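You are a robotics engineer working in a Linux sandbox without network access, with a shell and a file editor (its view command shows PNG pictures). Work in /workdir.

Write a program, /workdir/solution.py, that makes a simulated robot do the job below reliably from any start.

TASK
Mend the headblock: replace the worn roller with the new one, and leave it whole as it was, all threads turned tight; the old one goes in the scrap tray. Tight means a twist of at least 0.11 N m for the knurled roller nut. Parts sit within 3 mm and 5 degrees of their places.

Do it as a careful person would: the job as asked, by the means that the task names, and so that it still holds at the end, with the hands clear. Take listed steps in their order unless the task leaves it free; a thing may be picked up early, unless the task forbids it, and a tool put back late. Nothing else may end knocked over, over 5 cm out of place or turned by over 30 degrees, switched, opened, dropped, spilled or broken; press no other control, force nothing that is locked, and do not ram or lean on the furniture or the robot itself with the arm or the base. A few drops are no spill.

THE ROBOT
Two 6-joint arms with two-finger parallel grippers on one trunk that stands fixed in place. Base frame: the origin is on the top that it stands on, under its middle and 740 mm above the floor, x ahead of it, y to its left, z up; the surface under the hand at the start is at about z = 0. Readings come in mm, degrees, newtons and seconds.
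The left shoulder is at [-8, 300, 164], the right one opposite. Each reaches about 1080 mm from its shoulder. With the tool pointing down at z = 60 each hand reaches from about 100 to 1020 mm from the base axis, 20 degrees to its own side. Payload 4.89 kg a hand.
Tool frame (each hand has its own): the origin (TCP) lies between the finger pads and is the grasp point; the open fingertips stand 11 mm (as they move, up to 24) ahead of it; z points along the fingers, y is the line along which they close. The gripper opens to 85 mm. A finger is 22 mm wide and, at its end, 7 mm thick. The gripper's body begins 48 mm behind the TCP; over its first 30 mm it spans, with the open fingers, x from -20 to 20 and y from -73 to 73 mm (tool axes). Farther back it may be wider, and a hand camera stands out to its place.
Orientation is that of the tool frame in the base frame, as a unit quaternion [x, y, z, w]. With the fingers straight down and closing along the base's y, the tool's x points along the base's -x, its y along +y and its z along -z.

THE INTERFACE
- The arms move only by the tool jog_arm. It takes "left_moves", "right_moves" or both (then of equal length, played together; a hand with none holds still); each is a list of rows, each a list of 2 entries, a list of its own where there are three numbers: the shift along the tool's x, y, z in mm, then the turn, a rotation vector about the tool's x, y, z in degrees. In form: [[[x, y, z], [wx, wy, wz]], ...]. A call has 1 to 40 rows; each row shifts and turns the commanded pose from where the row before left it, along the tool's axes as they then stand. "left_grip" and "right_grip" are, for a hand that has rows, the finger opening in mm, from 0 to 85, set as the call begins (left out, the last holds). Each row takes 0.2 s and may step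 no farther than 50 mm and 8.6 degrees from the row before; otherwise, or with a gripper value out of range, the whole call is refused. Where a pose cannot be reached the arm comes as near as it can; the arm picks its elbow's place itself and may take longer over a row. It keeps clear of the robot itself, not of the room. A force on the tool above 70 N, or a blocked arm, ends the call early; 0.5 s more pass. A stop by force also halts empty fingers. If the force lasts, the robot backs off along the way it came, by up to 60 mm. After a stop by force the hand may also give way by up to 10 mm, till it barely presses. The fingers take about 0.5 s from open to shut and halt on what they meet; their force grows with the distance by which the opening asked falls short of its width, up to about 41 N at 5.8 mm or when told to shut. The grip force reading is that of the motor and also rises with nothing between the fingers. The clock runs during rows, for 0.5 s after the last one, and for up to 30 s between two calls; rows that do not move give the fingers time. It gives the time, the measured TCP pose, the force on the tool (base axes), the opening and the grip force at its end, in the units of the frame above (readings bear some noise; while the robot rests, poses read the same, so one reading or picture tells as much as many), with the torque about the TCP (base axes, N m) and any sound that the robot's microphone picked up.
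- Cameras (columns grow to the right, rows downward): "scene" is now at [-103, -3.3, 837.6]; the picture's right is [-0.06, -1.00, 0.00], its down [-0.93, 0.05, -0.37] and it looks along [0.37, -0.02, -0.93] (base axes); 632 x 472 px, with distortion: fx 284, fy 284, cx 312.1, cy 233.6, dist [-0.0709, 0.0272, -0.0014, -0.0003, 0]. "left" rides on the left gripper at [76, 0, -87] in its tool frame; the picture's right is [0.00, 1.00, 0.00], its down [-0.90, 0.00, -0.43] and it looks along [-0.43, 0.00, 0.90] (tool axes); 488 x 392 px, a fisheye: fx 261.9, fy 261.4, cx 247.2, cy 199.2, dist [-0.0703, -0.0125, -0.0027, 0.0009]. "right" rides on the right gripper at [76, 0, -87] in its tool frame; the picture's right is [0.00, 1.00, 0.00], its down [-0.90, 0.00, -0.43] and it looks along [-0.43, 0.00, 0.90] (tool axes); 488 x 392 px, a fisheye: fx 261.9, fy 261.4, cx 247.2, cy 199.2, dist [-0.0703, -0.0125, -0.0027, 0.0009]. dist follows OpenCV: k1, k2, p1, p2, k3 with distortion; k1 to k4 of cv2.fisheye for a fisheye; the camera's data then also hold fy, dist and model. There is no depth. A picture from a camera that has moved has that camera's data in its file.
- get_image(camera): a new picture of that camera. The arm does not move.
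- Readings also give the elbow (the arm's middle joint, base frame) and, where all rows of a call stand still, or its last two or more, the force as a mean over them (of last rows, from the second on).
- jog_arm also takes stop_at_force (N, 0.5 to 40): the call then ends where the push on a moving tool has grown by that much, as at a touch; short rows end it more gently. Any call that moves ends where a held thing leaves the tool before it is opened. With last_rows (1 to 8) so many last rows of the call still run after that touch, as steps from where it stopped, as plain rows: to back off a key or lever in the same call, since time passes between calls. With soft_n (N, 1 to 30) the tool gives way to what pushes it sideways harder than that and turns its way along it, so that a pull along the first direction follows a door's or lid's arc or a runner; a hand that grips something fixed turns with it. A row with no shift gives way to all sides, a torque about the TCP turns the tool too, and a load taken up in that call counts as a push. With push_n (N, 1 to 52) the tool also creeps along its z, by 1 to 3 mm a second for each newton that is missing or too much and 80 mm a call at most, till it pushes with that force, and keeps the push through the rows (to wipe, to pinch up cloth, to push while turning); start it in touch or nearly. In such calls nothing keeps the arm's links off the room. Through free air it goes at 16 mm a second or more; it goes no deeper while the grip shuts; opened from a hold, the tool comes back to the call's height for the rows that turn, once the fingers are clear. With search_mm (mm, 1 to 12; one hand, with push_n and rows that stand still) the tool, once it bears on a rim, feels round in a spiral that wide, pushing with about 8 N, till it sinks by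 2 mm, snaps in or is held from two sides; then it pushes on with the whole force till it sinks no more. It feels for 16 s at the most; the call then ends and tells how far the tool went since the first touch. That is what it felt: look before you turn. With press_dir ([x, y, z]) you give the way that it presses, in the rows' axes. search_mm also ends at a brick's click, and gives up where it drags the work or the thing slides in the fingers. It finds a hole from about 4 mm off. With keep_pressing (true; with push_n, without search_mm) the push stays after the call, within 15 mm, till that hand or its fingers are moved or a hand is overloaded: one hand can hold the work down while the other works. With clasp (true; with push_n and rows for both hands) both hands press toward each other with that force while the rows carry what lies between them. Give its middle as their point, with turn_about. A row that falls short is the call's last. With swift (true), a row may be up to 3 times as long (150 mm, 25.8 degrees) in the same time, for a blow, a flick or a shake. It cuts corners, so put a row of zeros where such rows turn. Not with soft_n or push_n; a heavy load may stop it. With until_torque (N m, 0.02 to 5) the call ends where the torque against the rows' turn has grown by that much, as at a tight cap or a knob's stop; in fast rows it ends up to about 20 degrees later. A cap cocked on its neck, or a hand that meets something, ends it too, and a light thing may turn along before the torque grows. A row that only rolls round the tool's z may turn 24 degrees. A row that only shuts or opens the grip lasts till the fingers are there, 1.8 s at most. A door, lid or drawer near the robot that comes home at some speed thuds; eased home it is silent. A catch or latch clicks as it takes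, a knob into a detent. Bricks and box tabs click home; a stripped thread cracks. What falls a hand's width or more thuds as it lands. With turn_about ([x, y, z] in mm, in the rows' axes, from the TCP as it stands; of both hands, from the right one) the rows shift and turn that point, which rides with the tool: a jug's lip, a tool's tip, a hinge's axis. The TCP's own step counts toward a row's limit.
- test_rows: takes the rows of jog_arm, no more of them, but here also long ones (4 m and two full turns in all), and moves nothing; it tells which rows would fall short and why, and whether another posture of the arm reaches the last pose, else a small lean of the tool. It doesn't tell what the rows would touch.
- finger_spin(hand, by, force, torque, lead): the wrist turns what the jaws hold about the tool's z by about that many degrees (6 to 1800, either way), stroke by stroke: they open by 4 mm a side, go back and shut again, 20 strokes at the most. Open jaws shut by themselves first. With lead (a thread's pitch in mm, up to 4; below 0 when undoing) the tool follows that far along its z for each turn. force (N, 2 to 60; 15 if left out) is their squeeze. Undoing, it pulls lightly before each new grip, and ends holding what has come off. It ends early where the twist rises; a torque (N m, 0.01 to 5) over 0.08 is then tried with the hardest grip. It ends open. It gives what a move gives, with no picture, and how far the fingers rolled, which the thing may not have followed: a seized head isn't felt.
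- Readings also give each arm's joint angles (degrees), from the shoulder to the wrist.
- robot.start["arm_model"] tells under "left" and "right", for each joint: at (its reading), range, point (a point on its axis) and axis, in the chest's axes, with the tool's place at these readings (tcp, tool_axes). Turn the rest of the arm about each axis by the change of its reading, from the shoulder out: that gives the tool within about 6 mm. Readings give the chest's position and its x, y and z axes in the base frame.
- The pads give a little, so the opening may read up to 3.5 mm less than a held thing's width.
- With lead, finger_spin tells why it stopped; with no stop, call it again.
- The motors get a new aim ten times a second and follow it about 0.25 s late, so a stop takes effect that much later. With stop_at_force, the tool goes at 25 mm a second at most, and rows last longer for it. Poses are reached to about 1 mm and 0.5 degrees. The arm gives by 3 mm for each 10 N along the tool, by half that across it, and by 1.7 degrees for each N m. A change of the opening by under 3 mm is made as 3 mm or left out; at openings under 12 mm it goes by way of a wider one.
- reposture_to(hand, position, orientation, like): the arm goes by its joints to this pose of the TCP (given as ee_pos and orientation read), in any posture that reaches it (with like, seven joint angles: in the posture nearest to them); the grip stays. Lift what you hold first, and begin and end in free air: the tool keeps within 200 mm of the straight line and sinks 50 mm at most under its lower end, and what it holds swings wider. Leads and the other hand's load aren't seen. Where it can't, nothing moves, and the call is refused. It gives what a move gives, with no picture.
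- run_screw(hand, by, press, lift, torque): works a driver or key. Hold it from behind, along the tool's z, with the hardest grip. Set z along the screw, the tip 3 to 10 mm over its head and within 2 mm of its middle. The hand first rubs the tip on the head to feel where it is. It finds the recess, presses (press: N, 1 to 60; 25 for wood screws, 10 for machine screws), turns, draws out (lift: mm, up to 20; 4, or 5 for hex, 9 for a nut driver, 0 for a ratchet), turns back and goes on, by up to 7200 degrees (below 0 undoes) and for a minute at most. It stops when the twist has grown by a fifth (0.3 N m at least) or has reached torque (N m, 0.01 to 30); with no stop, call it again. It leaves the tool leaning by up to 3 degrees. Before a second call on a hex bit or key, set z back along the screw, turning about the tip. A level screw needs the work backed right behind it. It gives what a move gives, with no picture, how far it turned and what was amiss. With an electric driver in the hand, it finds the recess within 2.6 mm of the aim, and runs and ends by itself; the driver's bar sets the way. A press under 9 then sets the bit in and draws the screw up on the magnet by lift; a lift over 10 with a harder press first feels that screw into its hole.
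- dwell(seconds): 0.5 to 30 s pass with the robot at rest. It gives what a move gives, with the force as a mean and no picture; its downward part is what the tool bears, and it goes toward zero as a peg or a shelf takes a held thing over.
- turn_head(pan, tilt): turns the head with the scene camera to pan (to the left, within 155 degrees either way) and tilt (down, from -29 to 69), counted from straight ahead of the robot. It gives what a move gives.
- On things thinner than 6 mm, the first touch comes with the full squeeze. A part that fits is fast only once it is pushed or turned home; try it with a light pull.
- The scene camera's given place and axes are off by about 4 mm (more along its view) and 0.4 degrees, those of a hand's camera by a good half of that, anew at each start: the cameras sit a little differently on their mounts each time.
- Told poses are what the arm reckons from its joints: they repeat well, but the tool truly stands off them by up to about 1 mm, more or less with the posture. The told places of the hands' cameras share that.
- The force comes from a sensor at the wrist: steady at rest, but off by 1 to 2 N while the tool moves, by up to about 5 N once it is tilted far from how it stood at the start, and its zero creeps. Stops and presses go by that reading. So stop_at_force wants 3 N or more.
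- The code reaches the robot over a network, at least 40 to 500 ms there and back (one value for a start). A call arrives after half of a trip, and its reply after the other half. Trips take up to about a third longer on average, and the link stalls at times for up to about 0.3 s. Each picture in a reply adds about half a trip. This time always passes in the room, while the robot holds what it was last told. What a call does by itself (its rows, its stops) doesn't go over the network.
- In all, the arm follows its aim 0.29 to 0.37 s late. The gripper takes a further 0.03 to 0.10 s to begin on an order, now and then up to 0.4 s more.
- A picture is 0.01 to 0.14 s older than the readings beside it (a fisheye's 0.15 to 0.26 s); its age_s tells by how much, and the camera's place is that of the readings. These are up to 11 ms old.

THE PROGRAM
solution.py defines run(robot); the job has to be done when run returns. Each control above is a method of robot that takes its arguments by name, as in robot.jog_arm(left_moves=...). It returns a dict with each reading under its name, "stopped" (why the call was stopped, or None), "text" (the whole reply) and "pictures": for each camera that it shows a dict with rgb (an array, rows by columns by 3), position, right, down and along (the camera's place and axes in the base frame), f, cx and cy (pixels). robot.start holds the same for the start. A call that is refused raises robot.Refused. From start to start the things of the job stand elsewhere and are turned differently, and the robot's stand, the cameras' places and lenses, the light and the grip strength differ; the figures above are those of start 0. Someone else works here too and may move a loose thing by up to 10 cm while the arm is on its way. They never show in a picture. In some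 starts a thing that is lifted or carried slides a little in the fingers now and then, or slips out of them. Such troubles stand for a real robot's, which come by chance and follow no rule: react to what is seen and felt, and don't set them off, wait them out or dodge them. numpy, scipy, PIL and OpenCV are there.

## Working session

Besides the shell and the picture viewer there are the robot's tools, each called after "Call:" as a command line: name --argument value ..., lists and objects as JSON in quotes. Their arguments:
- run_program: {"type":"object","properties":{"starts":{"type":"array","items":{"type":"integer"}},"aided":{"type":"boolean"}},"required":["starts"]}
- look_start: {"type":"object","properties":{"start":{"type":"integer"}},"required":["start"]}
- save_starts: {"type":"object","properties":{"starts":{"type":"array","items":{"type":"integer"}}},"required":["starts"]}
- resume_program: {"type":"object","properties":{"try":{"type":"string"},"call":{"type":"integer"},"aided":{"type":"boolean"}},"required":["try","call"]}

Start 0 reads:
time_s: 0.0
left_ee_pos: [560.8, -17.5, 342.4]
left_orientation: [0.0, 1.0, 0.0, 0.0]
left_force: [0.0, 0.0, 0.0]
left_torque: [0.0, 0.0, 0.0]
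left_grip_width: 85.3
left_grip_force: 0.0
left_joint angles: [29.5, 22.2, 0.0, 63.9, 86.0, 90.0, 29.5]
left_elbow: [196.0, 334.9, 558.0]
right_ee_pos: [373.0, -418.5, 329.3]
right_orientation: [-0.001, 1.0, 0.0, 0.0]
right_force: [0.0, 0.0, 0.0]
right_torque: [0.0, 0.0, 0.0]
right_grip_width: 85.3
right_grip_force: 0.0
right_joint angles: [-25.1, -29.2, 0.0, 113.9, 84.7, 90.0, -25.2]
right_elbow: [-125.0, -326.0, 535.2]
chest position: [-0.1, 0.2, 164.0]
chest axes: [[1.0, 0.0004, 0.0], [-0.0004, 1.0, 0.0], [0.0, 0.0, 1.0]]
head pan, tilt: [-3.3, 68.2]
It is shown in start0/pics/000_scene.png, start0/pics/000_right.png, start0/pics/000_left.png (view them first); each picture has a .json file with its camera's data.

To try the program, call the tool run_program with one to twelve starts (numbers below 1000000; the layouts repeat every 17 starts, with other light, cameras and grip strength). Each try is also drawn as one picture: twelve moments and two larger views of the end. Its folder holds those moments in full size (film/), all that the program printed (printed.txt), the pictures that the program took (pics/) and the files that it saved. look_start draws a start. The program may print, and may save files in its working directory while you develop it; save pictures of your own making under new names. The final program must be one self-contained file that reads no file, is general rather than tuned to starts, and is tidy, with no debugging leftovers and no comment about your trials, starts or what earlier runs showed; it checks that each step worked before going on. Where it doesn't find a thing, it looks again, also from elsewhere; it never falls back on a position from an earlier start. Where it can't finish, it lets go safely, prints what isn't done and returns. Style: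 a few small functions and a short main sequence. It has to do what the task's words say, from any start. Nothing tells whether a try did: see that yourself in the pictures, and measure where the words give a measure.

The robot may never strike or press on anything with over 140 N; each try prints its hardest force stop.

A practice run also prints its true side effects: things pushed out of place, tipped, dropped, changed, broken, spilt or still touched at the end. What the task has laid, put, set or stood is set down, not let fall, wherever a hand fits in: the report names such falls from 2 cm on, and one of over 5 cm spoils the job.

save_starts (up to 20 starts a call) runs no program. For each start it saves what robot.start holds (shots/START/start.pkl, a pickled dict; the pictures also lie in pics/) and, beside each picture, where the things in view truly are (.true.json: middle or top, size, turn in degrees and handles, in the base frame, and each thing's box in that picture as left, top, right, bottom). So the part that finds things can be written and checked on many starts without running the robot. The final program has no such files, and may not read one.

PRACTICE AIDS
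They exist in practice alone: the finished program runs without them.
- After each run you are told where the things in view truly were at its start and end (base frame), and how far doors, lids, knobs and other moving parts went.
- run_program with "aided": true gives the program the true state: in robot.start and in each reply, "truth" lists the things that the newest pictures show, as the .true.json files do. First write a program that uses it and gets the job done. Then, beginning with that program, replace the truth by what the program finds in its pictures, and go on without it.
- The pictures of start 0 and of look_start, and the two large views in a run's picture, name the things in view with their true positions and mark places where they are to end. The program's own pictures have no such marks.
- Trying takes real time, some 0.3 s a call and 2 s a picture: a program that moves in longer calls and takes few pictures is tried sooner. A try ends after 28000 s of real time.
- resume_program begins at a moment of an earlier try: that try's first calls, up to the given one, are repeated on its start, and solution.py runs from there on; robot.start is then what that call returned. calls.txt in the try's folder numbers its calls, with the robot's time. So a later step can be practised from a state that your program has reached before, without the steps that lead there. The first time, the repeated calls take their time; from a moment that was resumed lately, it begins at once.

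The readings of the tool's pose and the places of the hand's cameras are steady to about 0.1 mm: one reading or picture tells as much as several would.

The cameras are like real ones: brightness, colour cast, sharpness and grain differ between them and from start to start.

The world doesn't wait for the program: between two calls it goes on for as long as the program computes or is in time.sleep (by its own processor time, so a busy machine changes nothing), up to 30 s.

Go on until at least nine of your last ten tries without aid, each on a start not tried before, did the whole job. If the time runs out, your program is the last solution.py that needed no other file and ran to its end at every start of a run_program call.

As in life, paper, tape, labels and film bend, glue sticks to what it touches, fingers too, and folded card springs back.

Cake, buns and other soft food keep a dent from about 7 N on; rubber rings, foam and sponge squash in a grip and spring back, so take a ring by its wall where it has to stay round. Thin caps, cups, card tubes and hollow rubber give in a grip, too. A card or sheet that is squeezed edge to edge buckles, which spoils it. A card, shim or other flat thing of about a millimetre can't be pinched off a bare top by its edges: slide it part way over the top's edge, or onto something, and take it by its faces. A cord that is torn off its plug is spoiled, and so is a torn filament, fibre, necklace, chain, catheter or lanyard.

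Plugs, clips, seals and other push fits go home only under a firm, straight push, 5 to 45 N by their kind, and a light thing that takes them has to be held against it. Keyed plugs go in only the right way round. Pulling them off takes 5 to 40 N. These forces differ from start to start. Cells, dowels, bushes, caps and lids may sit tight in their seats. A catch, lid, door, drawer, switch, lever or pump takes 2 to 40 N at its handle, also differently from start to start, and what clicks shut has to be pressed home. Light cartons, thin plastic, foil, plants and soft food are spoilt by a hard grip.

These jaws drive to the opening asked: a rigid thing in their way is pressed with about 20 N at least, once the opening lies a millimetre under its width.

```bash
cd /workdir; ls -laR . | head -50; for f in start0/pics/*.json; do echo $f; cat $f; echo; done; nproc; free -g; python3 -c "import cv2, scipy, numpy; print(cv2.__version__, scipy.__version__, numpy.__version__)"
```

```text
.:
total 16
drwxr-xr-x  4 agent agent 4096 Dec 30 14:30 .
drwxr-xr-x 22 root  root  4096 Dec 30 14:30 ..
drwxr-xr-x  2 agent agent 4096 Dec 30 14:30 pics
drwxr-xr-x  3 agent agent 4096 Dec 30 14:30 start0

./pics:
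total 8
drwxr-xr-x 2 agent agent 4096 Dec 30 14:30 .
drwxr-xr-x 4 agent agent 4096 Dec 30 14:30 ..

./start0:
total 12
drwxr-xr-x 3 agent agent 4096 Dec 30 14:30 .
drwxr-xr-x 4 agent agent 4096 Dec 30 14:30 ..
drwxr-xr-x 2 agent agent 4096 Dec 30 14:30 pics

./start0/pics:
total 908
drwxr-xr-x 2 agent agent   4096 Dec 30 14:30 .
drwxr-xr-x 3 agent agent   4096 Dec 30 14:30 ..
-rw-r--r-- 1 agent agent    271 Jan  1  1970 000_left.json
-rw-r--r-- 1 agent agent 252151 Jan  1  1970 000_left.png
-rw-r--r-- 1 agent agent    270 Jan  1  1970 000_right.json
-rw-r--r-- 1 agent agent 265375 Jan  1  1970 000_right.png
-rw-r--r-- 1 agent agent    276 Jan  1  1970 000_scene.json
-rw-r--r-- 1 agent agent 389073 Jan  1  1970 000_scene.png
start0/pics/000_left.json
{"position": [483.7, -17.3, 428.8], "right": [0.0005, 1.0, -0.0002], "down": [0.9032, -0.0004, 0.4293], "along": [0.4293, -0.0004, -0.9032], "f": 261.9, "cx": 247.2, "cy": 199.2, "fy": 261.4, "dist": [-0.0703, -0.0125, -0.0027, 0.0009], "model": "fisheye", "age_s": 0.23}
start0/pics/000_right.json
{"position": [296.9, -418.7, 416.1], "right": [-0.0015, 1.0, -0.0014], "down": [0.903, 0.002, 0.4296], "along": [0.4296, -0.0006, -0.903], "f": 261.9, "cx": 247.2, "cy": 199.2, "fy": 261.4, "dist": [-0.0703, -0.0125, -0.0027, 0.0009], "model": "fisheye", "age_s": 0.248}
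start0/pics/000_scene.json
{"position": [-103.0, -3.3, 837.6], "right": [-0.0569, -0.9984, 0.0], "down": [-0.9272, 0.0528, -0.3709], "along": [0.3703, -0.0211, -0.9287], "f": 284.0, "cx": 312.1, "cy": 233.6, "fy": 284.0, "dist": [-0.0709, 0.0272, -0.0014, -0.0003, 0], "model": "radial", "age_s": 0.054}
2
               total        used        free      shared  buff/cache   available
Mem:               3           0           3           0           0           3
Swap:              0           0           0
4.12.0 1.16.1 2.3.5
```

View /workdir/start0/pics/000_scene.png

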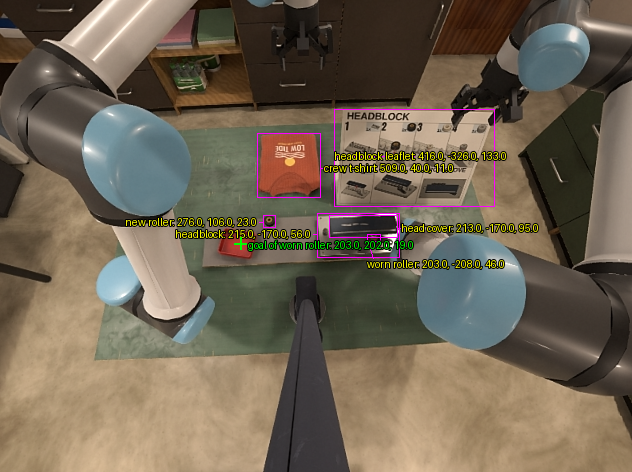

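View /workdir/start0/pics/000_left.png

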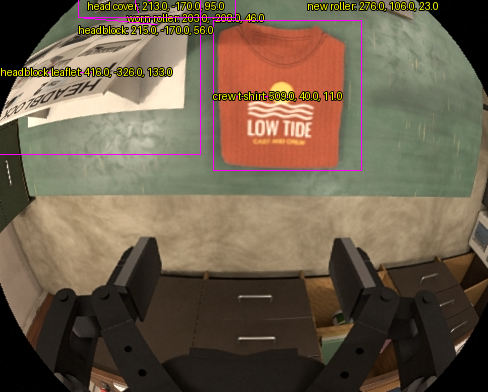

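View /workdir/start0/pics/000_right.png

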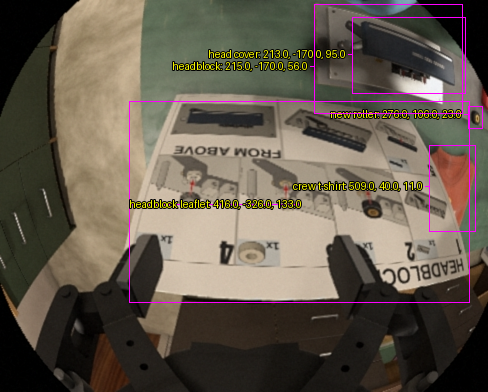

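Call:
save_starts --starts '[0,1,2,3,4,5,6,7,8,9,10,11,12,13,14,15,16]'

```text
shots/0: start.pkl, pics/000_scene.true.json, pics/000_right.true.json, pics/000_left.true.json
shots/1: start.pkl, pics/000_scene.true.json, pics/000_right.true.json, pics/000_left.true.json
shots/2: start.pkl, pics/000_scene.true.json, pics/000_right.true.json, pics/000_left.true.json
shots/3: start.pkl, pics/000_scene.true.json, pics/000_right.true.json, pics/000_left.true.json
shots/4: start.pkl, pics/000_scene.true.json, pics/000_right.true.json, pics/000_left.true.json
shots/5: start.pkl, pics/000_scene.true.json, pics/000_right.true.json, pics/000_left.true.json
shots/6: start.pkl, pics/000_scene.true.json, pics/000_right.true.json, pics/000_left.true.json
shots/7: start.pkl, pics/000_scene.true.json, pics/000_right.true.json, pics/000_left.true.json
shots/8: start.pkl, pics/000_scene.true.json, pics/000_right.true.json, pics/000_left.true.json
shots/9: start.pkl, pics/000_scene.true.json, pics/000_right.true.json, pics/000_left.true.json
shots/10: start.pkl, pics/000_scene.true.json, pics/000_right.true.json, pics/000_left.true.json
shots/11: start.pkl, pics/000_scene.true.json, pics/000_right.true.json, pics/000_left.true.json
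shots/12: start.pkl, pics/000_scene.true.json, pics/000_right.true.json, pics/000_left.true.json
shots/13: start.pkl, pics/000_scene.true.json, pics/000_right.true.json, pics/000_left.true.json
shots/14: start.pkl, pics/000_scene.true.json, pics/000_right.true.json, pics/000_left.true.json
shots/15: start.pkl, pics/000_scene.true.json, pics/000_right.true.json, pics/000_left.true.json
shots/16: start.pkl, pics/000_scene.true.json, pics/000_right.true.json, pics/000_left.true.json
```

```bash
cd /workdir; ls shots/0 shots/0/pics; cat shots/0/pics/000_scene.true.json; echo; python3 -c "
import pickle
s=pickle.load(open('shots/0/start.pkl','rb'))
for k,v in s.items():
    if k=='pictures':
        for c,p in v.items(): print(c,{kk:(vv if kk!='rgb' else vv.shape) for kk,vv in p.items()})
    else: print(k,':',v)
"
```

```text
shots/0:
pics
start.pkl

shots/0/pics:
000_left.json
000_left.png
000_left.true.json
000_right.json
000_right.png
000_right.true.json
000_scene.json
000_scene.png
000_scene.true.json
{"time_s": 0.0, "things": [{"name": "new roller", "centre": [276.0, 106.0, 23.0], "size": [34.0, 34.0, 16.0], "yaw": 67.0, "tilt": 0, "foot_top_z": [15.0, 31.0], "box": [263, 215, 275, 227]}, {"name": "head cover", "centre": [213.0, -170.0, 95.0], "size": [190.0, 54.0, 16.0], "yaw": -90.0, "tilt": 0, "foot_top_z": [87.0, 103.0], "box": [329, 215, 397, 237]}, {"name": "worn roller", "centre": [203.0, -208.0, 46.0], "size": [34.0, 34.0, 16.0], "yaw": -90.0, "tilt": 0, "foot_top_z": [38.0, 54.0], "box": [367, 234, 380, 241]}, {"name": "scrap tray", "top": [203.0, 202.0, 19.0], "size": [90.0, 70.0], "yaw": 78.0}, {"name": "headblock leaflet", "centre": [416.0, -326.0, 133.0], "size": [420.0, 193.0, 265.0], "yaw": -93.0, "tilt": 0, "foot_top_z": [0.0, 265.0], "box": [334, 109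, 494, 206]}, {"name": "crew t-shirt", "centre": [509.0, 40.0, 11.0], "corners": [[396.0, 148.0, 2.0], [396.0, -61.0, 7.0], [615.0, -54.0, 11.0], [618.0, 138.0, 9.0]], "top_z": 31.0, "own_corners": [[389.0, 16.0, 11.0], [389.0, 83.0, 8.0], [480.0, 112.0, 9.0], [477.0, -33.0, 11.0]], "lies_open": 0.26, "neck": [385.0, 39.0, 7.0], "box": [257, 133, 320, 197]}, {"name": "headblock", "centre": [215.0, -170.0, 56.0], "size": [250.0, 130.0, 81.0], "yaw": -90.0, "tilt": 0, "foot_top_z": [15.0, 96.0], "box": [317, 213, 399, 257]}]}
stopped : None
text : time_s: 0.0
left_ee_pos: [560.8, -17.5, 342.4]
left_orientation: [0.0, 1.0, 0.0, 0.0]
left_force: [0.0, 0.0, 0.0]
left_torque: [0.0, 0.0, 0.0]
left_grip_width: 85.3
left_grip_force: 0.0
left_joint angles: [29.5, 22.2, 0.0, 63.9, 86.0, 90.0, 29.5]
left_elbow: [196.0, 334.9, 558.0]
right_ee_pos: [373.0, -418.5, 329.3]
right_orientation: [-0.001, 1.0, 0.0, 0.0]
right_force: [0.0, 0.0, 0.0]
right_torque: [0.0, 0.0, 0.0]
right_grip_width: 85.3
right_grip_force: 0.0
right_joint angles: [-25.1, -29.2, 0.0, 113.9, 84.7, 90.0, -25.2]
right_elbow: [-125.0, -326.0, 535.2]
chest position: [-0.1, 0.2, 164.0]
chest axes: [[1.0, 0.0004, 0.0], [-0.0004, 1.0, 0.0], [0.0, 0.0, 1.0]]
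head pan, tilt: [-3.3, 68.2]
time_s : 0.0
left_ee_pos : [560.8, -17.5, 342.4]
left_orientation : [0.0, 1.0, 0.0, 0.0]
left_force : [0.0, 0.0, 0.0]
left_torque : [0.0, 0.0, 0.0]
left_grip_width : 85.3
left_grip_force : 0.0
left_joint angles : [29.5, 22.2, 0.0, 63.9, 86.0, 90.0, 29.5]
left_elbow : [196.0, 334.9, 558.0]
right_ee_pos : [373.0, -418.5, 329.3]
right_orientation : [-0.001, 1.0, 0.0, 0.0]
right_force : [0.0, 0.0, 0.0]
right_torque : [0.0, 0.0, 0.0]
right_grip_width : 85.3
right_grip_force : 0.0
right_joint angles : [-25.1, -29.2, 0.0, 113.9, 84.7, 90.0, -25.2]
right_elbow : [-125.0, -326.0, 535.2]
chest position : [-0.1, 0.2, 164.0]
chest axes : [[1.0, 0.0004, 0.0], [-0.0004, 1.0, 0.0], [0.0, 0.0, 1.0]]
head pan, tilt : [-3.3, 68.2]
scene {'position': array([-103. ,   -3.3,  837.6]), 'right': array([-0.0569, -0.9984,  0.    ]), 'down': array([-0.9272,  0.0528, -0.3709]), 'along': array([ 0.3703, -0.0211, -0.9287]), 'f': 284.0, 'cx': 312.1, 'cy': 233.6, 'fy': 284.0, 'dist': array([-0.0709,  0.0272, -0.0014, -0.0003,  0.    ]), 'model': 'radial', 'age_s': 0.054, 'rgb': (472, 632, 3)}
right {'position': array([ 296.9, -418.7,  416.1]), 'right': array([-0.0015,  1.    , -0.0014]), 'down': array([0.903 , 0.002 , 0.4296]), 'along': array([ 4.296e-01, -6.000e-04, -9.030e-01]), 'f': 261.9, 'cx': 247.2, 'cy': 199.2, 'fy': 261.4, 'dist': array([-0.0703, -0.0125, -0.0027,  0.0009]), 'model': 'fisheye', 'age_s': 0.248, 'rgb': (392, 488, 3)}
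left {'position': array([483.7, -17.3, 428.8]), 'right': array([ 5.e-04,  1.e+00, -2.e-04]), 'down': array([ 9.032e-01, -4.000e-04,  4.293e-01]), 'along': array([ 4.293e-01, -4.000e-04, -9.032e-01]), 'f': 261.9, 'cx': 247.2, 'cy': 199.2, 'fy': 261.4, 'dist': array([-0.0703, -0.0125, -0.0027,  0.0009]), 'model': 'fisheye', 'age_s': 0.23, 'rgb': (392, 488, 3)}
arm_model : {'left': {'at': [29.52, 22.2, 0.0, 63.85, 86.02, 90.01, 29.51], 'range': [[-170.0, 170.0], [-95.0, 112.0], [0.0, 0.0], [2.0, 164.0], [-66.0, 273.0], [-170.0, 170.0], [-175.0, 175.0]], 'point': [[60.0, 420.0, 0.0], [-8.0, 299.9, 0.0], [-8.0, 299.9, 0.0], [196.3, 334.8, 393.5], [536.6, 142.1, 420.5], [474.0, 31.6, 420.5], [561.0, -17.6, 320.5]], 'axis': [[0.0, 0.0, -1.0], [0.4927, 0.8702, 0.0], [0.0, 0.0, 0.0], [0.4927, 0.8702, 0.0], [-0.4927, -0.8702, 0.0], [0.8702, -0.4927, -0.0005], [0.0004, -0.0004, 1.0]], 'slides': [False, False, False, False, False, False, False], 'tcp': [560.9, -17.6, 178.4], 'tool_axes': [[-1.0, 0.0002, 0.0004], [0.0002, 1.0, 0.0004], [-0.0004, 0.0004, -1.0]]}, 'right': {'at': [-25.08, -29.21, 0.0, 113.88, 84.68, 90.04, -25.18], 'range': [[-170.0, 170.0], [-95.0, 112.0], [0.0, 0.0], [2.0, 164.0], [-66.0, 273.0], [-170.0, 170.0], [-175.0, 175.0]], 'point': [[60.0, -420.0, 0.0], [118.5, -295.0, 0.0], [118.5, -295.0, 0.0], [-124.9, -325.7, 371.0], [228.6, -491.2, 407.4], [282.4, -376.2, 407.4], [373.0, -418.6, 307.4]], 'axis': [[0.0, 0.0, 1.0], [0.4239, 0.9057, 0.0], [0.0, 0.0, 0.0], [0.4239, 0.9057, 0.0], [-0.4239, -0.9057, 0.0], [-0.9057, 0.4239, -0.0003], [-0.0001, -0.0008, -1.0]], 'slides': [False, False, False, False, False, False, False], 'tcp': [373.0, -418.7, 165.4], 'tool_axes': [[-1.0, -0.0017, 0.0001], [-0.0017, 1.0, -0.0008], [-0.0001, -0.0008, -1.0]]}}
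```

```bash
cd /workdir; python3 -c "
import json
for i in range(17):
    t=json.load(open(f'shots/{i}/pics/000_scene.true.json'))
    print(i)
    for o in (t if isinstance(t,list) else t.get('things',t)):
        print('   ',{k:v for k,v in o.items() if k!='box'})
" | cut -c1-250
```

```text
0
    {'name': 'new roller', 'centre': [276.0, 106.0, 23.0], 'size': [34.0, 34.0, 16.0], 'yaw': 67.0, 'tilt': 0, 'foot_top_z': [15.0, 31.0]}
    {'name': 'head cover', 'centre': [213.0, -170.0, 95.0], 'size': [190.0, 54.0, 16.0], 'yaw': -90.0, 'tilt': 0, 'foot_top_z': [87.0, 103.0]}
    {'name': 'worn roller', 'centre': [203.0, -208.0, 46.0], 'size': [34.0, 34.0, 16.0], 'yaw': -90.0, 'tilt': 0, 'foot_top_z': [38.0, 54.0]}
    {'name': 'scrap tray', 'top': [203.0, 202.0, 19.0], 'size': [90.0, 70.0], 'yaw': 78.0}
    {'name': 'headblock leaflet', 'centre': [416.0, -326.0, 133.0], 'size': [420.0, 193.0, 265.0], 'yaw': -93.0, 'tilt': 0, 'foot_top_z': [0.0, 265.0]}
    {'name': 'crew t-shirt', 'centre': [509.0, 40.0, 11.0], 'corners': [[396.0, 148.0, 2.0], [396.0, -61.0, 7.0], [615.0, -54.0, 11.0], [618.0, 138.0, 9.0]], 'top_z': 31.0, 'own_corners': [[389.0, 16.0, 11.0], [389.0, 83.0, 8.0], [480.0, 112.0, 9.0],
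    {'name': 'headblock', 'centre': [215.0, -170.0, 56.0], 'size': [250.0, 130.0, 81.0], 'yaw': -90.0, 'tilt': 0, 'foot_top_z': [15.0, 96.0]}
1
    {'name': 'new roller', 'centre': [165.0, 58.0, 23.0], 'size': [34.0, 34.0, 16.0], 'yaw': -92.0, 'tilt': 0, 'foot_top_z': [15.0, 31.0]}
    {'name': 'head cover', 'centre': [213.0, -170.0, 95.0], 'size': [190.0, 54.0, 16.0], 'yaw': -90.0, 'tilt': 0, 'foot_top_z': [87.0, 103.0]}
    {'name': 'worn roller', 'centre': [203.0, -208.0, 46.0], 'size': [34.0, 34.0, 16.0], 'yaw': -90.0, 'tilt': 0, 'foot_top_z': [38.0, 54.0]}
    {'name': 'scrap tray', 'top': [215.0, 245.0, 19.0], 'size': [90.0, 70.0], 'yaw': -90.0}
    {'name': 'crew t-shirt', 'centre': [509.0, 40.0, 11.0], 'corners': [[396.0, 148.0, 2.0], [396.0, -61.0, 7.0], [615.0, -54.0, 11.0], [618.0, 138.0, 9.0]], 'top_z': 31.0, 'own_corners': [[389.0, 16.0, 11.0], [389.0, 83.0, 8.0], [480.0, 112.0, 9.0],
    {'name': 'headblock leaflet', 'centre': [493.0, -324.0, 133.0], 'size': [420.0, 193.0, 265.0], 'yaw': -95.0, 'tilt': 0, 'foot_top_z': [0.0, 265.0]}
    {'name': 'headblock', 'centre': [215.0, -170.0, 56.0], 'size': [250.0, 130.0, 81.0], 'yaw': -90.0, 'tilt': 0, 'foot_top_z': [15.0, 96.0]}
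2
    {'name': 'new roller', 'centre': [274.0, 105.0, 23.0], 'size': [34.0, 34.0, 16.0], 'yaw': -98.0, 'tilt': 0, 'foot_top_z': [15.0, 31.0]}
    {'name': 'head cover', 'centre': [213.0, -170.0, 95.0], 'size': [190.0, 54.0, 16.0], 'yaw': -90.0, 'tilt': 0, 'foot_top_z': [87.0, 103.0]}
    {'name': 'worn roller', 'centre': [203.0, -208.0, 46.0], 'size': [34.0, 34.0, 16.0], 'yaw': -90.0, 'tilt': 0, 'foot_top_z': [38.0, 54.0]}
    {'name': 'scrap tray', 'top': [158.0, 149.0, 19.0], 'size': [90.0, 70.0], 'yaw': -76.0}
    {'name': 'headblock leaflet', 'centre': [454.0, -286.0, 133.0], 'size': [420.0, 193.0, 265.0], 'yaw': -96.0, 'tilt': 0, 'foot_top_z': [0.0, 265.0]}
    {'name': 'crew t-shirt', 'centre': [509.0, 40.0, 11.0], 'corners': [[396.0, 148.0, 2.0], [396.0, -61.0, 7.0], [615.0, -54.0, 11.0], [618.0, 138.0, 9.0]], 'top_z': 31.0, 'own_corners': [[389.0, 16.0, 11.0], [389.0, 83.0, 8.0], [480.0, 112.0, 9.0],
    {'name': 'headblock', 'centre': [215.0, -170.0, 56.0], 'size': [250.0, 130.0, 81.0], 'yaw': -90.0, 'tilt': 0, 'foot_top_z': [15.0, 96.0]}
    {'name': 'headblock board', 'centre': [215.0, 0.0, 8.0], 'size': [620.0, 150.0, 15.0], 'yaw': -90.0, 'tilt': 0, 'foot_top_z': [0.0, 15.0]}
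    {'name': 'scrap tray', 'centre': [158.0, 149.0, 28.0], 'size': [100.0, 80.0, 25.0], 'yaw': -76.0, 'tilt': 0, 'foot_top_z': [15.0, 40.0]}
3
    {'name': 'new roller', 'centre': [121.0, 148.0, 17.0], 'size': [34.0, 34.0, 16.0], 'yaw': -97.0, 'tilt': 90, 'foot_top_z': [-2.0, 37.0]}
    {'name': 'roller spacer', 'centre': [203.0, -208.0, 59.0], 'size': [22.0, 22.0, 9.0], 'yaw': -90.0, 'tilt': 0, 'foot_top_z': [54.0, 63.0]}
    {'name': 'knurled roller nut', 'centre': [203.0, -208.0, 70.0], 'size': [26.0, 26.0, 13.0], 'yaw': -90.0, 'tilt': 0, 'foot_top_z': [64.0, 77.0]}
    {'name': 'head cover', 'centre': [213.0, -170.0, 95.0], 'size': [190.0, 54.0, 16.0], 'yaw': -90.0, 'tilt': 0, 'foot_top_z': [87.0, 103.0]}
    {'name': 'worn roller', 'centre': [203.0, -208.0, 46.0], 'size': [34.0, 34.0, 16.0], 'yaw': -90.0, 'tilt': 0, 'foot_top_z': [38.0, 54.0]}
    {'name': 'scrap tray', 'top': [243.0, 142.0, 19.0], 'size': [90.0, 70.0], 'yaw': -37.0}
    {'name': 'headblock leaflet', 'centre': [502.0, -336.0, 133.0], 'size': [420.0, 193.0, 265.0], 'yaw': -72.0, 'tilt': 0, 'foot_top_z': [0.0, 265.0]}
    {'name': 'crew t-shirt', 'centre': [509.0, 40.0, 11.0], 'corners': [[396.0, 148.0, 2.0], [396.0, -61.0, 7.0], [615.0, -54.0, 11.0], [618.0, 138.0, 9.0]], 'top_z': 31.0, 'own_corners': [[389.0, 16.0, 11.0], [389.0, 83.0, 8.0], [480.0, 112.0, 9.0],
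    {'name': 'headblock board', 'centre': [215.0, 0.0, 8.0], 'size': [620.0, 150.0, 15.0], 'yaw': -90.0, 'tilt': 0, 'foot_top_z': [0.0, 15.0]}
    {'name': 'scrap tray', 'centre': [243.0, 142.0, 28.0], 'size': [100.0, 80.0, 25.0], 'yaw': -37.0, 'tilt': 0, 'foot_top_z': [15.0, 40.0]}
    {'name': 'headblock', 'centre': [215.0, -170.0, 56.0], 'size': [250.0, 130.0, 81.0], 'yaw': -90.0, 'tilt': 0, 'foot_top_z': [15.0, 96.0]}
4
    {'name': 'new roller', 'centre': [145.0, 130.0, 23.0], 'size': [34.0, 34.0, 16.0], 'yaw': 23.0, 'tilt': 0, 'foot_top_z': [15.0, 31.0]}
    {'name': 'head cover', 'centre': [213.0, -120.0, 95.0], 'size': [190.0, 54.0, 16.0], 'yaw': -90.0, 'tilt': 0, 'foot_top_z': [87.0, 103.0]}
    {'name': 'worn roller', 'centre': [203.0, -158.0, 46.0], 'size': [34.0, 34.0, 16.0], 'yaw': -90.0, 'tilt': 0, 'foot_top_z': [38.0, 54.0]}
    {'name': 'scrap tray', 'top': [265.0, 209.0, 19.0], 'size': [90.0, 70.0], 'yaw': -148.0}
    {'name': 'headblock leaflet', 'centre': [474.0, -297.0, 133.0], 'size': [420.0, 193.0, 265.0], 'yaw': -77.0, 'tilt': 0, 'foot_top_z': [0.0, 265.0]}
    {'name': 'crew t-shirt', 'centre': [509.0, 90.0, 11.0], 'corners': [[396.0, 198.0, 2.0], [396.0, -11.0, 7.0], [615.0, -4.0, 11.0], [618.0, 188.0, 9.0]], 'top_z': 31.0, 'own_corners': [[389.0, 66.0, 11.0], [389.0, 133.0, 8.0], [480.0, 162.0, 9.0],
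    {'name': 'scrap tray', 'centre': [265.0, 209.0, 28.0], 'size': [100.0, 80.0, 25.0], 'yaw': -148.0, 'tilt': 0, 'foot_top_z': [15.0, 40.0]}
    {'name': 'headblock board', 'centre': [215.0, 50.0, 8.0], 'size': [620.0, 150.0, 15.0], 'yaw': -90.0, 'tilt': 0, 'foot_top_z': [0.0, 15.0]}
5
    {'name': 'new roller', 'centre': [188.0, 69.0, 23.0], 'size': [34.0, 34.0, 16.0], 'yaw': -54.0, 'tilt': 0, 'foot_top_z': [15.0, 31.0]}
    {'name': 'head cover', 'centre': [213.0, -170.0, 95.0], 'size': [190.0, 54.0, 16.0], 'yaw': -90.0, 'tilt': 0, 'foot_top_z': [87.0, 103.0]}
    {'name': 'worn roller', 'centre': [203.0, -208.0, 46.0], 'size': [34.0, 34.0, 16.0], 'yaw': -90.0, 'tilt': 0, 'foot_top_z': [38.0, 54.0]}
    {'name': 'scrap tray', 'top': [275.0, 177.0, 19.0], 'size': [90.0, 70.0], 'yaw': 159.0}
    {'name': 'crew t-shirt', 'centre': [509.0, 40.0, 11.0], 'corners': [[396.0, 148.0, 2.0], [396.0, -61.0, 7.0], [615.0, -54.0, 11.0], [618.0, 138.0, 9.0]], 'top_z': 31.0, 'own_corners': [[389.0, 16.0, 11.0], [389.0, 83.0, 8.0], [480.0, 112.0, 9.0],
    {'name': 'headblock leaflet', 'centre': [525.0, -279.0, 133.0], 'size': [420.0, 193.0, 265.0], 'yaw': -89.0, 'tilt': 0, 'foot_top_z': [0.0, 265.0]}
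    {'name': 'headblock', 'centre': [215.0, -170.0, 56.0], 'size': [250.0, 130.0, 81.0], 'yaw': -90.0, 'tilt': 0, 'foot_top_z': [15.0, 96.0]}
6
    {'name': 'new roller', 'centre': [205.0, 105.0, 23.0], 'size': [34.0, 34.0, 16.0], 'yaw': -163.0, 'tilt': 0, 'foot_top_z': [15.0, 31.0]}
    {'name': 'roller spacer', 'centre': [203.0, -208.0, 59.0], 'size': [22.0, 22.0, 9.0], 'yaw': -90.0, 'tilt': 0, 'foot_top_z': [54.0, 63.0]}
    {'name': 'knurled roller nut', 'centre': [203.0, -208.0, 70.0], 'size': [26.0, 26.0, 13.0], 'yaw': -90.0, 'tilt': 0, 'foot_top_z': [64.0, 77.0]}
    {'name': 'head cover', 'centre': [213.0, -170.0, 95.0], 'size': [190.0, 54.0, 16.0], 'yaw': -90.0, 'tilt': 0, 'foot_top_z': [87.0, 103.0]}
    {'name': 'worn roller', 'centre': [203.0, -208.0, 46.0], 'size': [34.0, 34.0, 16.0], 'yaw': -90.0, 'tilt': 0, 'foot_top_z': [38.0, 54.0]}
    {'name': 'scrap tray', 'top': [210.0, 200.0, 19.0], 'size': [90.0, 70.0], 'yaw': 31.0}
    {'name': 'headblock leaflet', 'centre': [461.0, -372.0, 133.0], 'size': [420.0, 193.0, 265.0], 'yaw': -91.0, 'tilt': 0, 'foot_top_z': [0.0, 265.0]}
    {'name': 'crew t-shirt', 'centre': [509.0, 40.0, 11.0], 'corners': [[396.0, 148.0, 2.0], [396.0, -61.0, 7.0], [615.0, -54.0, 11.0], [618.0, 138.0, 9.0]], 'top_z': 31.0, 'own_corners': [[389.0, 16.0, 11.0], [389.0, 83.0, 8.0], [480.0, 112.0, 9.0],
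    {'name': 'headblock', 'centre': [215.0, -170.0, 56.0], 'size': [250.0, 130.0, 81.0], 'yaw': -90.0, 'tilt': 0, 'foot_top_z': [15.0, 96.0]}
7
    {'name': 'new roller', 'centre': [248.0, 17.0, 23.0], 'size': [34.0, 34.0, 16.0], 'yaw': 100.0, 'tilt': 0, 'foot_top_z': [15.0, 31.0]}
    {'name': 'head cover', 'centre': [213.0, -170.0, 95.0], 'size': [190.0, 54.0, 16.0], 'yaw': -90.0, 'tilt': 0, 'foot_top_z': [87.0, 103.0]}
    {'name': 'worn roller', 'centre': [203.0, -208.0, 46.0], 'size': [34.0, 34.0, 16.0], 'yaw': -90.0, 'tilt': 0, 'foot_top_z': [38.0, 54.0]}
    {'name': 'scrap tray', 'top': [190.0, 236.0, 19.0], 'size': [90.0, 70.0], 'yaw': 70.0}
    {'name': 'headblock leaflet', 'centre': [455.0, -305.0, 133.0], 'size': [420.0, 193.0, 265.0], 'yaw': -90.0, 'tilt': 0, 'foot_top_z': [0.0, 265.0]}
    {'name': 'crew t-shirt', 'centre': [509.0, 40.0, 11.0], 'corners': [[396.0, 148.0, 2.0], [396.0, -61.0, 7.0], [615.0, -54.0, 11.0], [618.0, 138.0, 9.0]], 'top_z': 31.0, 'own_corners': [[389.0, 16.0, 11.0], [389.0, 83.0, 8.0], [480.0, 112.0, 9.0],
    {'name': 'headblock board', 'centre': [215.0, 0.0, 8.0], 'size': [620.0, 150.0, 15.0], 'yaw': -90.0, 'tilt': 0, 'foot_top_z': [0.0, 15.0]}
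    {'name': 'headblock', 'centre': [215.0, -170.0, 56.0], 'size': [250.0, 130.0, 81.0], 'yaw': -90.0, 'tilt': 0, 'foot_top_z': [15.0, 96.0]}
8
    {'name': 'new roller', 'centre': [119.0, -61.0, 17.0], 'size': [34.0, 34.0, 16.0], 'yaw': -89.0, 'tilt': 90, 'foot_top_z': [-3.0, 37.0]}
    {'name': 'roller spacer', 'centre': [203.0, -258.0, 59.0], 'size': [22.0, 22.0, 9.0], 'yaw': -90.0, 'tilt': 0, 'foot_top_z': [54.0, 63.0]}
    {'name': 'knurled roller nut', 'centre': [203.0, -258.0, 70.0], 'size': [26.0, 26.0, 13.0], 'yaw': -90.0, 'tilt': 0, 'foot_top_z': [64.0, 77.0]}
    {'name': 'head cover', 'centre': [213.0, -220.0, 95.0], 'size': [190.0, 54.0, 16.0], 'yaw': -90.0, 'tilt': 0, 'foot_top_z': [87.0, 103.0]}
    {'name': 'worn roller', 'centre': [203.0, -258.0, 46.0], 'size': [34.0, 34.0, 16.0], 'yaw': -90.0, 'tilt': 0, 'foot_top_z': [38.0, 54.0]}
    {'name': 'scrap tray', 'top': [215.0, 195.0, 19.0], 'size': [90.0, 70.0], 'yaw': -90.0}
    {'name': 'crew t-shirt', 'centre': [509.0, -10.0, 11.0], 'corners': [[396.0, 98.0, 2.0], [396.0, -112.0, 7.0], [615.0, -105.0, 11.0], [618.0, 88.0, 9.0]], 'top_z': 31.0, 'own_corners': [[389.0, -34.0, 11.0], [389.0, 33.0, 8.0], [480.0, 62.0, 9.0]
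    {'name': 'headblock', 'centre': [215.0, -220.0, 56.0], 'size': [250.0, 130.0, 81.0], 'yaw': -90.0, 'tilt': 0, 'foot_top_z': [15.0, 96.0]}
    {'name': 'headblock board', 'centre': [215.0, -50.0, 8.0], 'size': [620.0, 150.0, 15.0], 'yaw': -90.0, 'tilt': 0, 'foot_top_z': [0.0, 15.0]}
    {'name': 'headblock leaflet', 'centre': [477.0, -366.0, 133.0], 'size': [420.0, 193.0, 265.0], 'yaw': -86.0, 'tilt': 0, 'foot_top_z': [0.0, 265.0]}
    {'name': 'scrap tray', 'centre': [215.0, 195.0, 28.0], 'size': [100.0, 80.0, 25.0], 'yaw': -90.0, 'tilt': 0, 'foot_top_z': [15.0, 40.0]}
9
    {'name': 'new roller', 'centre': [310.0, 144.0, 23.0], 'size': [34.0, 34.0, 16.0], 'yaw': 153.0, 'tilt': 0, 'foot_top_z': [15.0, 31.0]}
    {'name': 'roller spacer', 'centre': [253.0, -258.0, 59.0], 'size': [22.0, 22.0, 9.0], 'yaw': -90.0, 'tilt': 0, 'foot_top_z': [54.0, 63.0]}
    {'name': 'knurled roller nut', 'centre': [253.0, -258.0, 70.0], 'size': [26.0, 26.0, 13.0], 'yaw': -90.0, 'tilt': 0, 'foot_top_z': [64.0, 77.0]}
    {'name': 'head cover', 'centre': [263.0, -220.0, 95.0], 'size': [190.0, 54.0, 16.0], 'yaw': -90.0, 'tilt': 0, 'foot_top_z': [87.0, 103.0]}
    {'name': 'worn roller', 'centre': [253.0, -258.0, 46.0], 'size': [34.0, 34.0, 16.0], 'yaw': -90.0, 'tilt': 0, 'foot_top_z': [38.0, 54.0]}
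    {'name': 'scrap tray', 'top': [240.0, -4.0, 19.0], 'size': [90.0, 70.0], 'yaw': 52.0}
    {'name': 'crew t-shirt', 'centre': [559.0, -10.0, 11.0], 'corners': [[446.0, 98.0, 2.0], [446.0, -111.0, 7.0], [665.0, -104.0, 11.0], [668.0, 88.0, 9.0]], 'top_z': 31.0, 'own_corners': [[439.0, -34.0, 11.0], [439.0, 33.0, 8.0], [530.0, 62.0, 9.0]
    {'name': 'headblock board', 'centre': [265.0, -50.0, 8.0], 'size': [620.0, 150.0, 15.0], 'yaw': -90.0, 'tilt': 0, 'foot_top_z': [0.0, 15.0]}
    {'name': 'scrap tray', 'centre': [240.0, -4.0, 28.0], 'size': [100.0, 80.0, 25.0], 'yaw': 52.0, 'tilt': 0, 'foot_top_z': [15.0, 40.0]}
    {'name': 'headblock', 'centre': [265.0, -220.0, 56.0], 'size': [250.0, 130.0, 81.0], 'yaw': -90.0, 'tilt': 0, 'foot_top_z': [15.0, 96.0]}
    {'name': 'headblock leaflet', 'centre': [596.0, -349.0, 133.0], 'size': [420.0, 193.0, 265.0], 'yaw': -84.0, 'tilt': 0, 'foot_top_z': [0.0, 265.0]}
10
    {'name': 'new roller', 'centre': [268.0, 41.0, 23.0], 'size': [34.0, 34.0, 16.0], 'yaw': 60.0, 'tilt': 0, 'foot_top_z': [15.0, 31.0]}
    {'name': 'roller spacer', 'centre': [203.0, -208.0, 59.0], 'size': [22.0, 22.0, 9.0], 'yaw': -90.0, 'tilt': 0, 'foot_top_z': [54.0, 63.0]}
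    {'name': 'knurled roller nut', 'centre': [203.0, -208.0, 70.0], 'size': [26.0, 26.0, 13.0], 'yaw': -90.0, 'tilt': 0, 'foot_top_z': [64.0, 77.0]}
    {'name': 'head cover', 'centre': [213.0, -170.0, 95.0], 'size': [190.0, 54.0, 16.0], 'yaw': -90.0, 'tilt': 0, 'foot_top_z': [87.0, 103.0]}
    {'name': 'worn roller', 'centre': [203.0, -208.0, 46.0], 'size': [34.0, 34.0, 16.0], 'yaw': -90.0, 'tilt': 0, 'foot_top_z': [38.0, 54.0]}
    {'name': 'scrap tray', 'top': [208.0, 146.0, 19.0], 'size': [90.0, 70.0], 'yaw': -90.0}
    {'name': 'headblock leaflet', 'centre': [515.0, -313.0, 133.0], 'size': [420.0, 193.0, 265.0], 'yaw': -77.0, 'tilt': 0, 'foot_top_z': [0.0, 265.0]}
    {'name': 'crew t-shirt', 'centre': [509.0, 40.0, 11.0], 'corners': [[396.0, 148.0, 2.0], [396.0, -61.0, 7.0], [615.0, -54.0, 11.0], [618.0, 138.0, 9.0]], 'top_z': 31.0, 'own_corners': [[389.0, 16.0, 11.0], [389.0, 83.0, 8.0], [480.0, 112.0, 9.0],
    {'name': 'headblock board', 'centre': [215.0, 0.0, 8.0], 'size': [620.0, 150.0, 15.0], 'yaw': -90.0, 'tilt': 0, 'foot_top_z': [0.0, 15.0]}
    {'name': 'headblock', 'centre': [215.0, -170.0, 56.0], 'size': [250.0, 130.0, 81.0], 'yaw': -90.0, 'tilt': 0, 'foot_top_z': [15.0, 96.0]}
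    {'name': 'scrap tray', 'centre': [208.0, 146.0, 28.0], 'size': [100.0, 80.0, 25.0], 'yaw': -90.0, 'tilt': 0, 'foot_top_z': [15.0, 40.0]}
11
    {'name': 'new roller', 'centre': [284.0, 109.0, 23.0], 'size': [34.0, 34.0, 16.0], 'yaw': 135.0, 'tilt': 0, 'foot_top_z': [15.0, 31.0]}
    {'name': 'head cover', 'centre': [213.0, -170.0, 95.0], 'size': [190.0, 54.0, 16.0], 'yaw': -90.0, 'tilt': 0, 'foot_top_z': [87.0, 103.0]}
    {'name': 'worn roller', 'centre': [203.0, -208.0, 46.0], 'size': [34.0, 34.0, 16.0], 'yaw': -90.0, 'tilt': 0, 'foot_top_z': [38.0, 54.0]}
    {'name': 'scrap tray', 'top': [167.0, 86.0, 19.0], 'size': [90.0, 70.0], 'yaw': -150.0}
    {'name': 'headblock leaflet', 'centre': [430.0, -355.0, 133.0], 'size': [420.0, 193.0, 265.0], 'yaw': -86.0, 'tilt': 0, 'foot_top_z': [0.0, 265.0]}
    {'name': 'crew t-shirt', 'centre': [509.0, 40.0, 11.0], 'corners': [[396.0, 148.0, 2.0], [396.0, -61.0, 7.0], [615.0, -54.0, 11.0], [618.0, 138.0, 9.0]], 'top_z': 31.0, 'own_corners': [[389.0, 16.0, 11.0], [389.0, 83.0, 8.0], [480.0, 112.0, 9.0],
    {'name': 'headblock board', 'centre': [215.0, 0.0, 8.0], 'size': [620.0, 150.0, 15.0], 'yaw': -90.0, 'tilt': 0, 'foot_top_z': [0.0, 15.0]}
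    {'name': 'headblock', 'centre': [215.0, -170.0, 56.0], 'size': [250.0, 130.0, 81.0], 'yaw': -90.0, 'tilt': 0, 'foot_top_z': [15.0, 96.0]}
    {'name': 'scrap tray', 'centre': [167.0, 86.0, 28.0], 'size': [100.0, 80.0, 25.0], 'yaw': -150.0, 'tilt': 0, 'foot_top_z': [15.0, 40.0]}
12
    {'name': 'new roller', 'centre': [190.0, 35.0, 23.0], 'size': [34.0, 34.0, 16.0], 'yaw': -138.0, 'tilt': 0, 'foot_top_z': [15.0, 31.0]}
    {'name': 'head cover', 'centre': [213.0, -170.0, 95.0], 'size': [190.0, 54.0, 16.0], 'yaw': -90.0, 'tilt': 0, 'foot_top_z': [87.0, 103.0]}
    {'name': 'worn roller', 'centre': [203.0, -208.0, 46.0], 'size': [34.0, 34.0, 16.0], 'yaw': -90.0, 'tilt': 0, 'foot_top_z': [38.0, 54.0]}
    {'name': 'scrap tray', 'top': [270.0, 182.0, 19.0], 'size': [90.0, 70.0], 'yaw': -176.0}
    {'name': 'headblock leaflet', 'centre': [481.0, -295.0, 133.0], 'size': [420.0, 193.0, 265.0], 'yaw': -104.0, 'tilt': 0, 'foot_top_z': [0.0, 265.0]}
    {'name': 'crew t-shirt', 'centre': [509.0, 40.0, 11.0], 'corners': [[396.0, 148.0, 2.0], [396.0, -61.0, 7.0], [615.0, -54.0, 11.0], [618.0, 138.0, 9.0]], 'top_z': 31.0, 'own_corners': [[389.0, 16.0, 11.0], [389.0, 83.0, 8.0], [480.0, 112.0, 9.0],
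    {'name': 'headblock', 'centre': [215.0, -170.0, 56.0], 'size': [250.0, 130.0, 81.0], 'yaw': -90.0, 'tilt': 0, 'foot_top_z': [15.0, 96.0]}
    {'name': 'headblock board', 'centre': [215.0, 0.0, 8.0], 'size': [620.0, 150.0, 15.0], 'yaw': -90.0, 'tilt': 0, 'foot_top_z': [0.0, 15.0]}
    {'name': 'scrap tray', 'centre': [270.0, 182.0, 28.0], 'size': [100.0, 80.0, 25.0], 'yaw': -176.0, 'tilt': 0, 'foot_top_z': [15.0, 40.0]}
13
    {'name': 'new roller', 'centre': [131.0, 126.0, 17.0], 'size': [34.0, 34.0, 16.0], 'yaw': -42.0, 'tilt': 43, 'foot_top_z': [-5.0, 39.0]}
    {'name': 'head cover', 'centre': [213.0, -170.0, 95.0], 'size': [190.0, 54.0, 16.0], 'yaw': -90.0, 'tilt': 0, 'foot_top_z': [87.0, 103.0]}
    {'name': 'worn roller', 'centre': [203.0, -208.0, 46.0], 'size': [34.0, 34.0, 16.0], 'yaw': -90.0, 'tilt': 0, 'foot_top_z': [38.0, 54.0]}
    {'name': 'scrap tray', 'top': [263.0, 175.0, 19.0], 'size': [90.0, 70.0], 'yaw': -82.0}
    {'name': 'headblock leaflet', 'centre': [481.0, -329.0, 133.0], 'size': [420.0, 193.0, 265.0], 'yaw': -97.0, 'tilt': 0, 'foot_top_z': [0.0, 265.0]}
    {'name': 'crew t-shirt', 'centre': [509.0, 40.0, 11.0], 'corners': [[396.0, 148.0, 2.0], [396.0, -61.0, 7.0], [615.0, -54.0, 11.0], [618.0, 138.0, 9.0]], 'top_z': 31.0, 'own_corners': [[389.0, 16.0, 11.0], [389.0, 83.0, 8.0], [480.0, 112.0, 9.0],
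    {'name': 'headblock', 'centre': [215.0, -170.0, 56.0], 'size': [250.0, 130.0, 81.0], 'yaw': -90.0, 'tilt': 0, 'foot_top_z': [15.0, 96.0]}
14
    {'name': 'new roller', 'centre': [310.0, -29.0, 23.0], 'size': [34.0, 34.0, 16.0], 'yaw': 49.0, 'tilt': 0, 'foot_top_z': [15.0, 31.0]}
    {'name': 'roller spacer', 'centre': [253.0, -308.0, 59.0], 'size': [22.0, 22.0, 9.0], 'yaw': -90.0, 'tilt': 0, 'foot_top_z': [54.0, 63.0]}
    {'name': 'knurled roller nut', 'centre': [253.0, -308.0, 70.0], 'size': [26.0, 26.0, 13.0], 'yaw': -90.0, 'tilt': 0, 'foot_top_z': [64.0, 77.0]}
    {'name': 'head cover', 'centre': [263.0, -270.0, 95.0], 'size': [190.0, 54.0, 16.0], 'yaw': -90.0, 'tilt': 0, 'foot_top_z': [87.0, 103.0]}
    {'name': 'worn roller', 'centre': [253.0, -308.0, 46.0], 'size': [34.0, 34.0, 16.0], 'yaw': -90.0, 'tilt': 0, 'foot_top_z': [38.0, 54.0]}
    {'name': 'scrap tray', 'top': [171.0, 77.0, 14.0], 'size': [90.0, 70.0], 'yaw': 90.0}
    {'name': 'headblock leaflet', 'centre': [512.0, -432.0, 133.0], 'size': [420.0, 193.0, 265.0], 'yaw': -96.0, 'tilt': 0, 'foot_top_z': [0.0, 265.0]}
    {'name': 'headblock', 'centre': [265.0, -270.0, 56.0], 'size': [250.0, 130.0, 81.0], 'yaw': -90.0, 'tilt': 0, 'foot_top_z': [15.0, 96.0]}
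    {'name': 'headblock board', 'centre': [265.0, -100.0, 8.0], 'size': [620.0, 150.0, 15.0], 'yaw': -90.0, 'tilt': 0, 'foot_top_z': [0.0, 15.0]}
    {'name': 'crew t-shirt', 'centre': [559.0, -60.0, 11.0], 'corners': [[446.0, 48.0, 2.0], [446.0, -161.0, 7.0], [665.0, -154.0, 11.0], [668.0, 38.0, 9.0]], 'top_z': 31.0, 'own_corners': [[439.0, -84.0, 11.0], [439.0, -17.0, 8.0], [530.0, 12.0, 9.0
    {'name': 'scrap tray', 'centre': [168.0, 77.0, 22.0], 'size': [100.0, 80.0, 25.0], 'yaw': 90.0, 'tilt': 15, 'foot_top_z': [0.0, 44.0]}
15
    {'name': 'new roller', 'centre': [211.0, 91.0, 23.0], 'size': [34.0, 34.0, 16.0], 'yaw': -132.0, 'tilt': 0, 'foot_top_z': [15.0, 31.0]}
    {'name': 'knurled roller nut', 'centre': [203.0, -208.0, 70.0], 'size': [26.0, 26.0, 13.0], 'yaw': -90.0, 'tilt': 0, 'foot_top_z': [64.0, 77.0]}
    {'name': 'head cover', 'centre': [213.0, -170.0, 95.0], 'size': [190.0, 54.0, 16.0], 'yaw': -90.0, 'tilt': 0, 'foot_top_z': [87.0, 103.0]}
    {'name': 'worn roller', 'centre': [203.0, -208.0, 46.0], 'size': [34.0, 34.0, 16.0], 'yaw': -90.0, 'tilt': 0, 'foot_top_z': [38.0, 54.0]}
    {'name': 'scrap tray', 'top': [215.0, 245.0, 19.0], 'size': [90.0, 70.0], 'yaw': -90.0}
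    {'name': 'headblock leaflet', 'centre': [508.0, -296.0, 133.0], 'size': [420.0, 193.0, 265.0], 'yaw': -81.0, 'tilt': 0, 'foot_top_z': [0.0, 265.0]}
    {'name': 'crew t-shirt', 'centre': [509.0, 40.0, 11.0], 'corners': [[396.0, 148.0, 2.0], [396.0, -61.0, 7.0], [615.0, -54.0, 11.0], [618.0, 138.0, 9.0]], 'top_z': 31.0, 'own_corners': [[389.0, 16.0, 11.0], [389.0, 83.0, 8.0], [480.0, 112.0, 9.0],
    {'name': 'headblock', 'centre': [215.0, -170.0, 56.0], 'size': [250.0, 130.0, 81.0], 'yaw': -90.0, 'tilt': 0, 'foot_top_z': [15.0, 96.0]}
16
    {'name': 'new roller', 'centre': [123.0, 170.0, 17.0], 'size': [34.0, 34.0, 16.0], 'yaw': -90.0, 'tilt': 90, 'foot_top_z': [-4.0, 38.0]}
    {'name': 'roller spacer', 'centre': [203.0, -108.0, 59.0], 'size': [22.0, 22.0, 9.0], 'yaw': -90.0, 'tilt': 0, 'foot_top_z': [54.0, 63.0]}
    {'name': 'knurled roller nut', 'centre': [203.0, -108.0, 70.0], 'size': [26.0, 26.0, 13.0], 'yaw': -90.0, 'tilt': 0, 'foot_top_z': [64.0, 77.0]}
    {'name': 'head cover', 'centre': [213.0, -70.0, 95.0], 'size': [190.0, 54.0, 16.0], 'yaw': -90.0, 'tilt': 0, 'foot_top_z': [87.0, 103.0]}
    {'name': 'worn roller', 'centre': [203.0, -108.0, 46.0], 'size': [34.0, 34.0, 16.0], 'yaw': -90.0, 'tilt': 0, 'foot_top_z': [38.0, 54.0]}
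    {'name': 'scrap tray', 'top': [261.0, 189.0, 19.0], 'size': [90.0, 70.0], 'yaw': 102.0}
    {'name': 'headblock leaflet', 'centre': [464.0, -252.0, 133.0], 'size': [420.0, 193.0, 265.0], 'yaw': -80.0, 'tilt': 0, 'foot_top_z': [0.0, 265.0]}
    {'name': 'crew t-shirt', 'centre': [509.0, 140.0, 11.0], 'corners': [[396.0, 248.0, 2.0], [396.0, 38.0, 7.0], [615.0, 45.0, 11.0], [618.0, 238.0, 9.0]], 'top_z': 31.0, 'own_corners': [[389.0, 116.0, 11.0], [389.0, 183.0, 8.0], [480.0, 212.0, 9.0]
    {'name': 'headblock', 'centre': [215.0, -70.0, 56.0], 'size': [250.0, 130.0, 81.0], 'yaw': -90.0, 'tilt': 0, 'foot_top_z': [15.0, 96.0]}
```

```bash
cd /workdir; mkdir -p v; python3 -c "
import pickle, cv2, numpy as np
ims=[]
for i in range(17):
    s=pickle.load(open(f'shots/{i}/start.pkl','rb'))
    print(i,s['left_ee_pos'],s['left_orientation'],s['right_ee_pos'],s['right_orientation'],s['head pan, tilt'],s['pictures']['scene']['position'],s['pictures']['scene']['f'], s['left_joint angles'], s['right_joint angles'])
    im=s['pictures']['scene']['rgb'][90:330,130:530]
    im=im.copy(); cv2.putText(im,str(i),(5,20),0,0.7,(255,255,0),2)
    ims.append(im)
ims.append(np.zeros_like(ims[0]))
for k in range(2):
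    g=np.vstack([np.hstack(ims[k*9+r*3:k*9+r*3+3]) for r in range(3)])
    cv2.imwrite(f'v/m{k}.png',cv2.resize(g,None,fx=1.4,fy=1.4,interpolation=cv2.INTER_CUBIC)[:,:,::-1])
"
```

```text
0 [560.8, -17.5, 342.4] [0.0, 1.0, 0.0, 0.0] [373.0, -418.5, 329.3] [-0.001, 1.0, 0.0, 0.0] [-3.3, 68.2] [-103.    -3.3  837.6] 284.0 [29.5, 22.2, 0.0, 63.9, 86.0, 90.0, 29.5] [-25.1, -29.2, 0.0, 113.9, 84.7, 90.0, -25.2]
1 [628.0, -4.4, 261.6] [0.0, 1.0, 0.0, 0.0] [286.0, -379.5, 276.0] [0.0, 1.0, 0.0, 0.002] [11.4, 68.9] [-105.    11.1  836.9] 274.3 [25.9, 28.9, 0.0, 65.8, 94.7, 90.0, 25.9] [-25.7, -45.4, 0.0, 127.3, 82.0, 89.9, -25.6]Traceback (most recent call last):
  File "<string>", line 6, in <module>
    print(i,s['left_ee_pos'],s['left_orientation'],s['right_ee_pos'],s['right_orientation'],s['head pan, tilt'],s['pictures']['scene']['position'],s['pictures']['scene']['f'], s['left_joint angles'], s['right_joint angles'])
                                                                                            ~^^^^^^^^^^^^^^^^^^
KeyError: 'head pan, tilt'
```

View /workdir/v/m0.png

```text
The path /workdir/v/m0.png does not exist. Please provide a valid path.
```

View /workdir/v/m1.png

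```text
The path /workdir/v/m1.png does not exist. Please provide a valid path.
```

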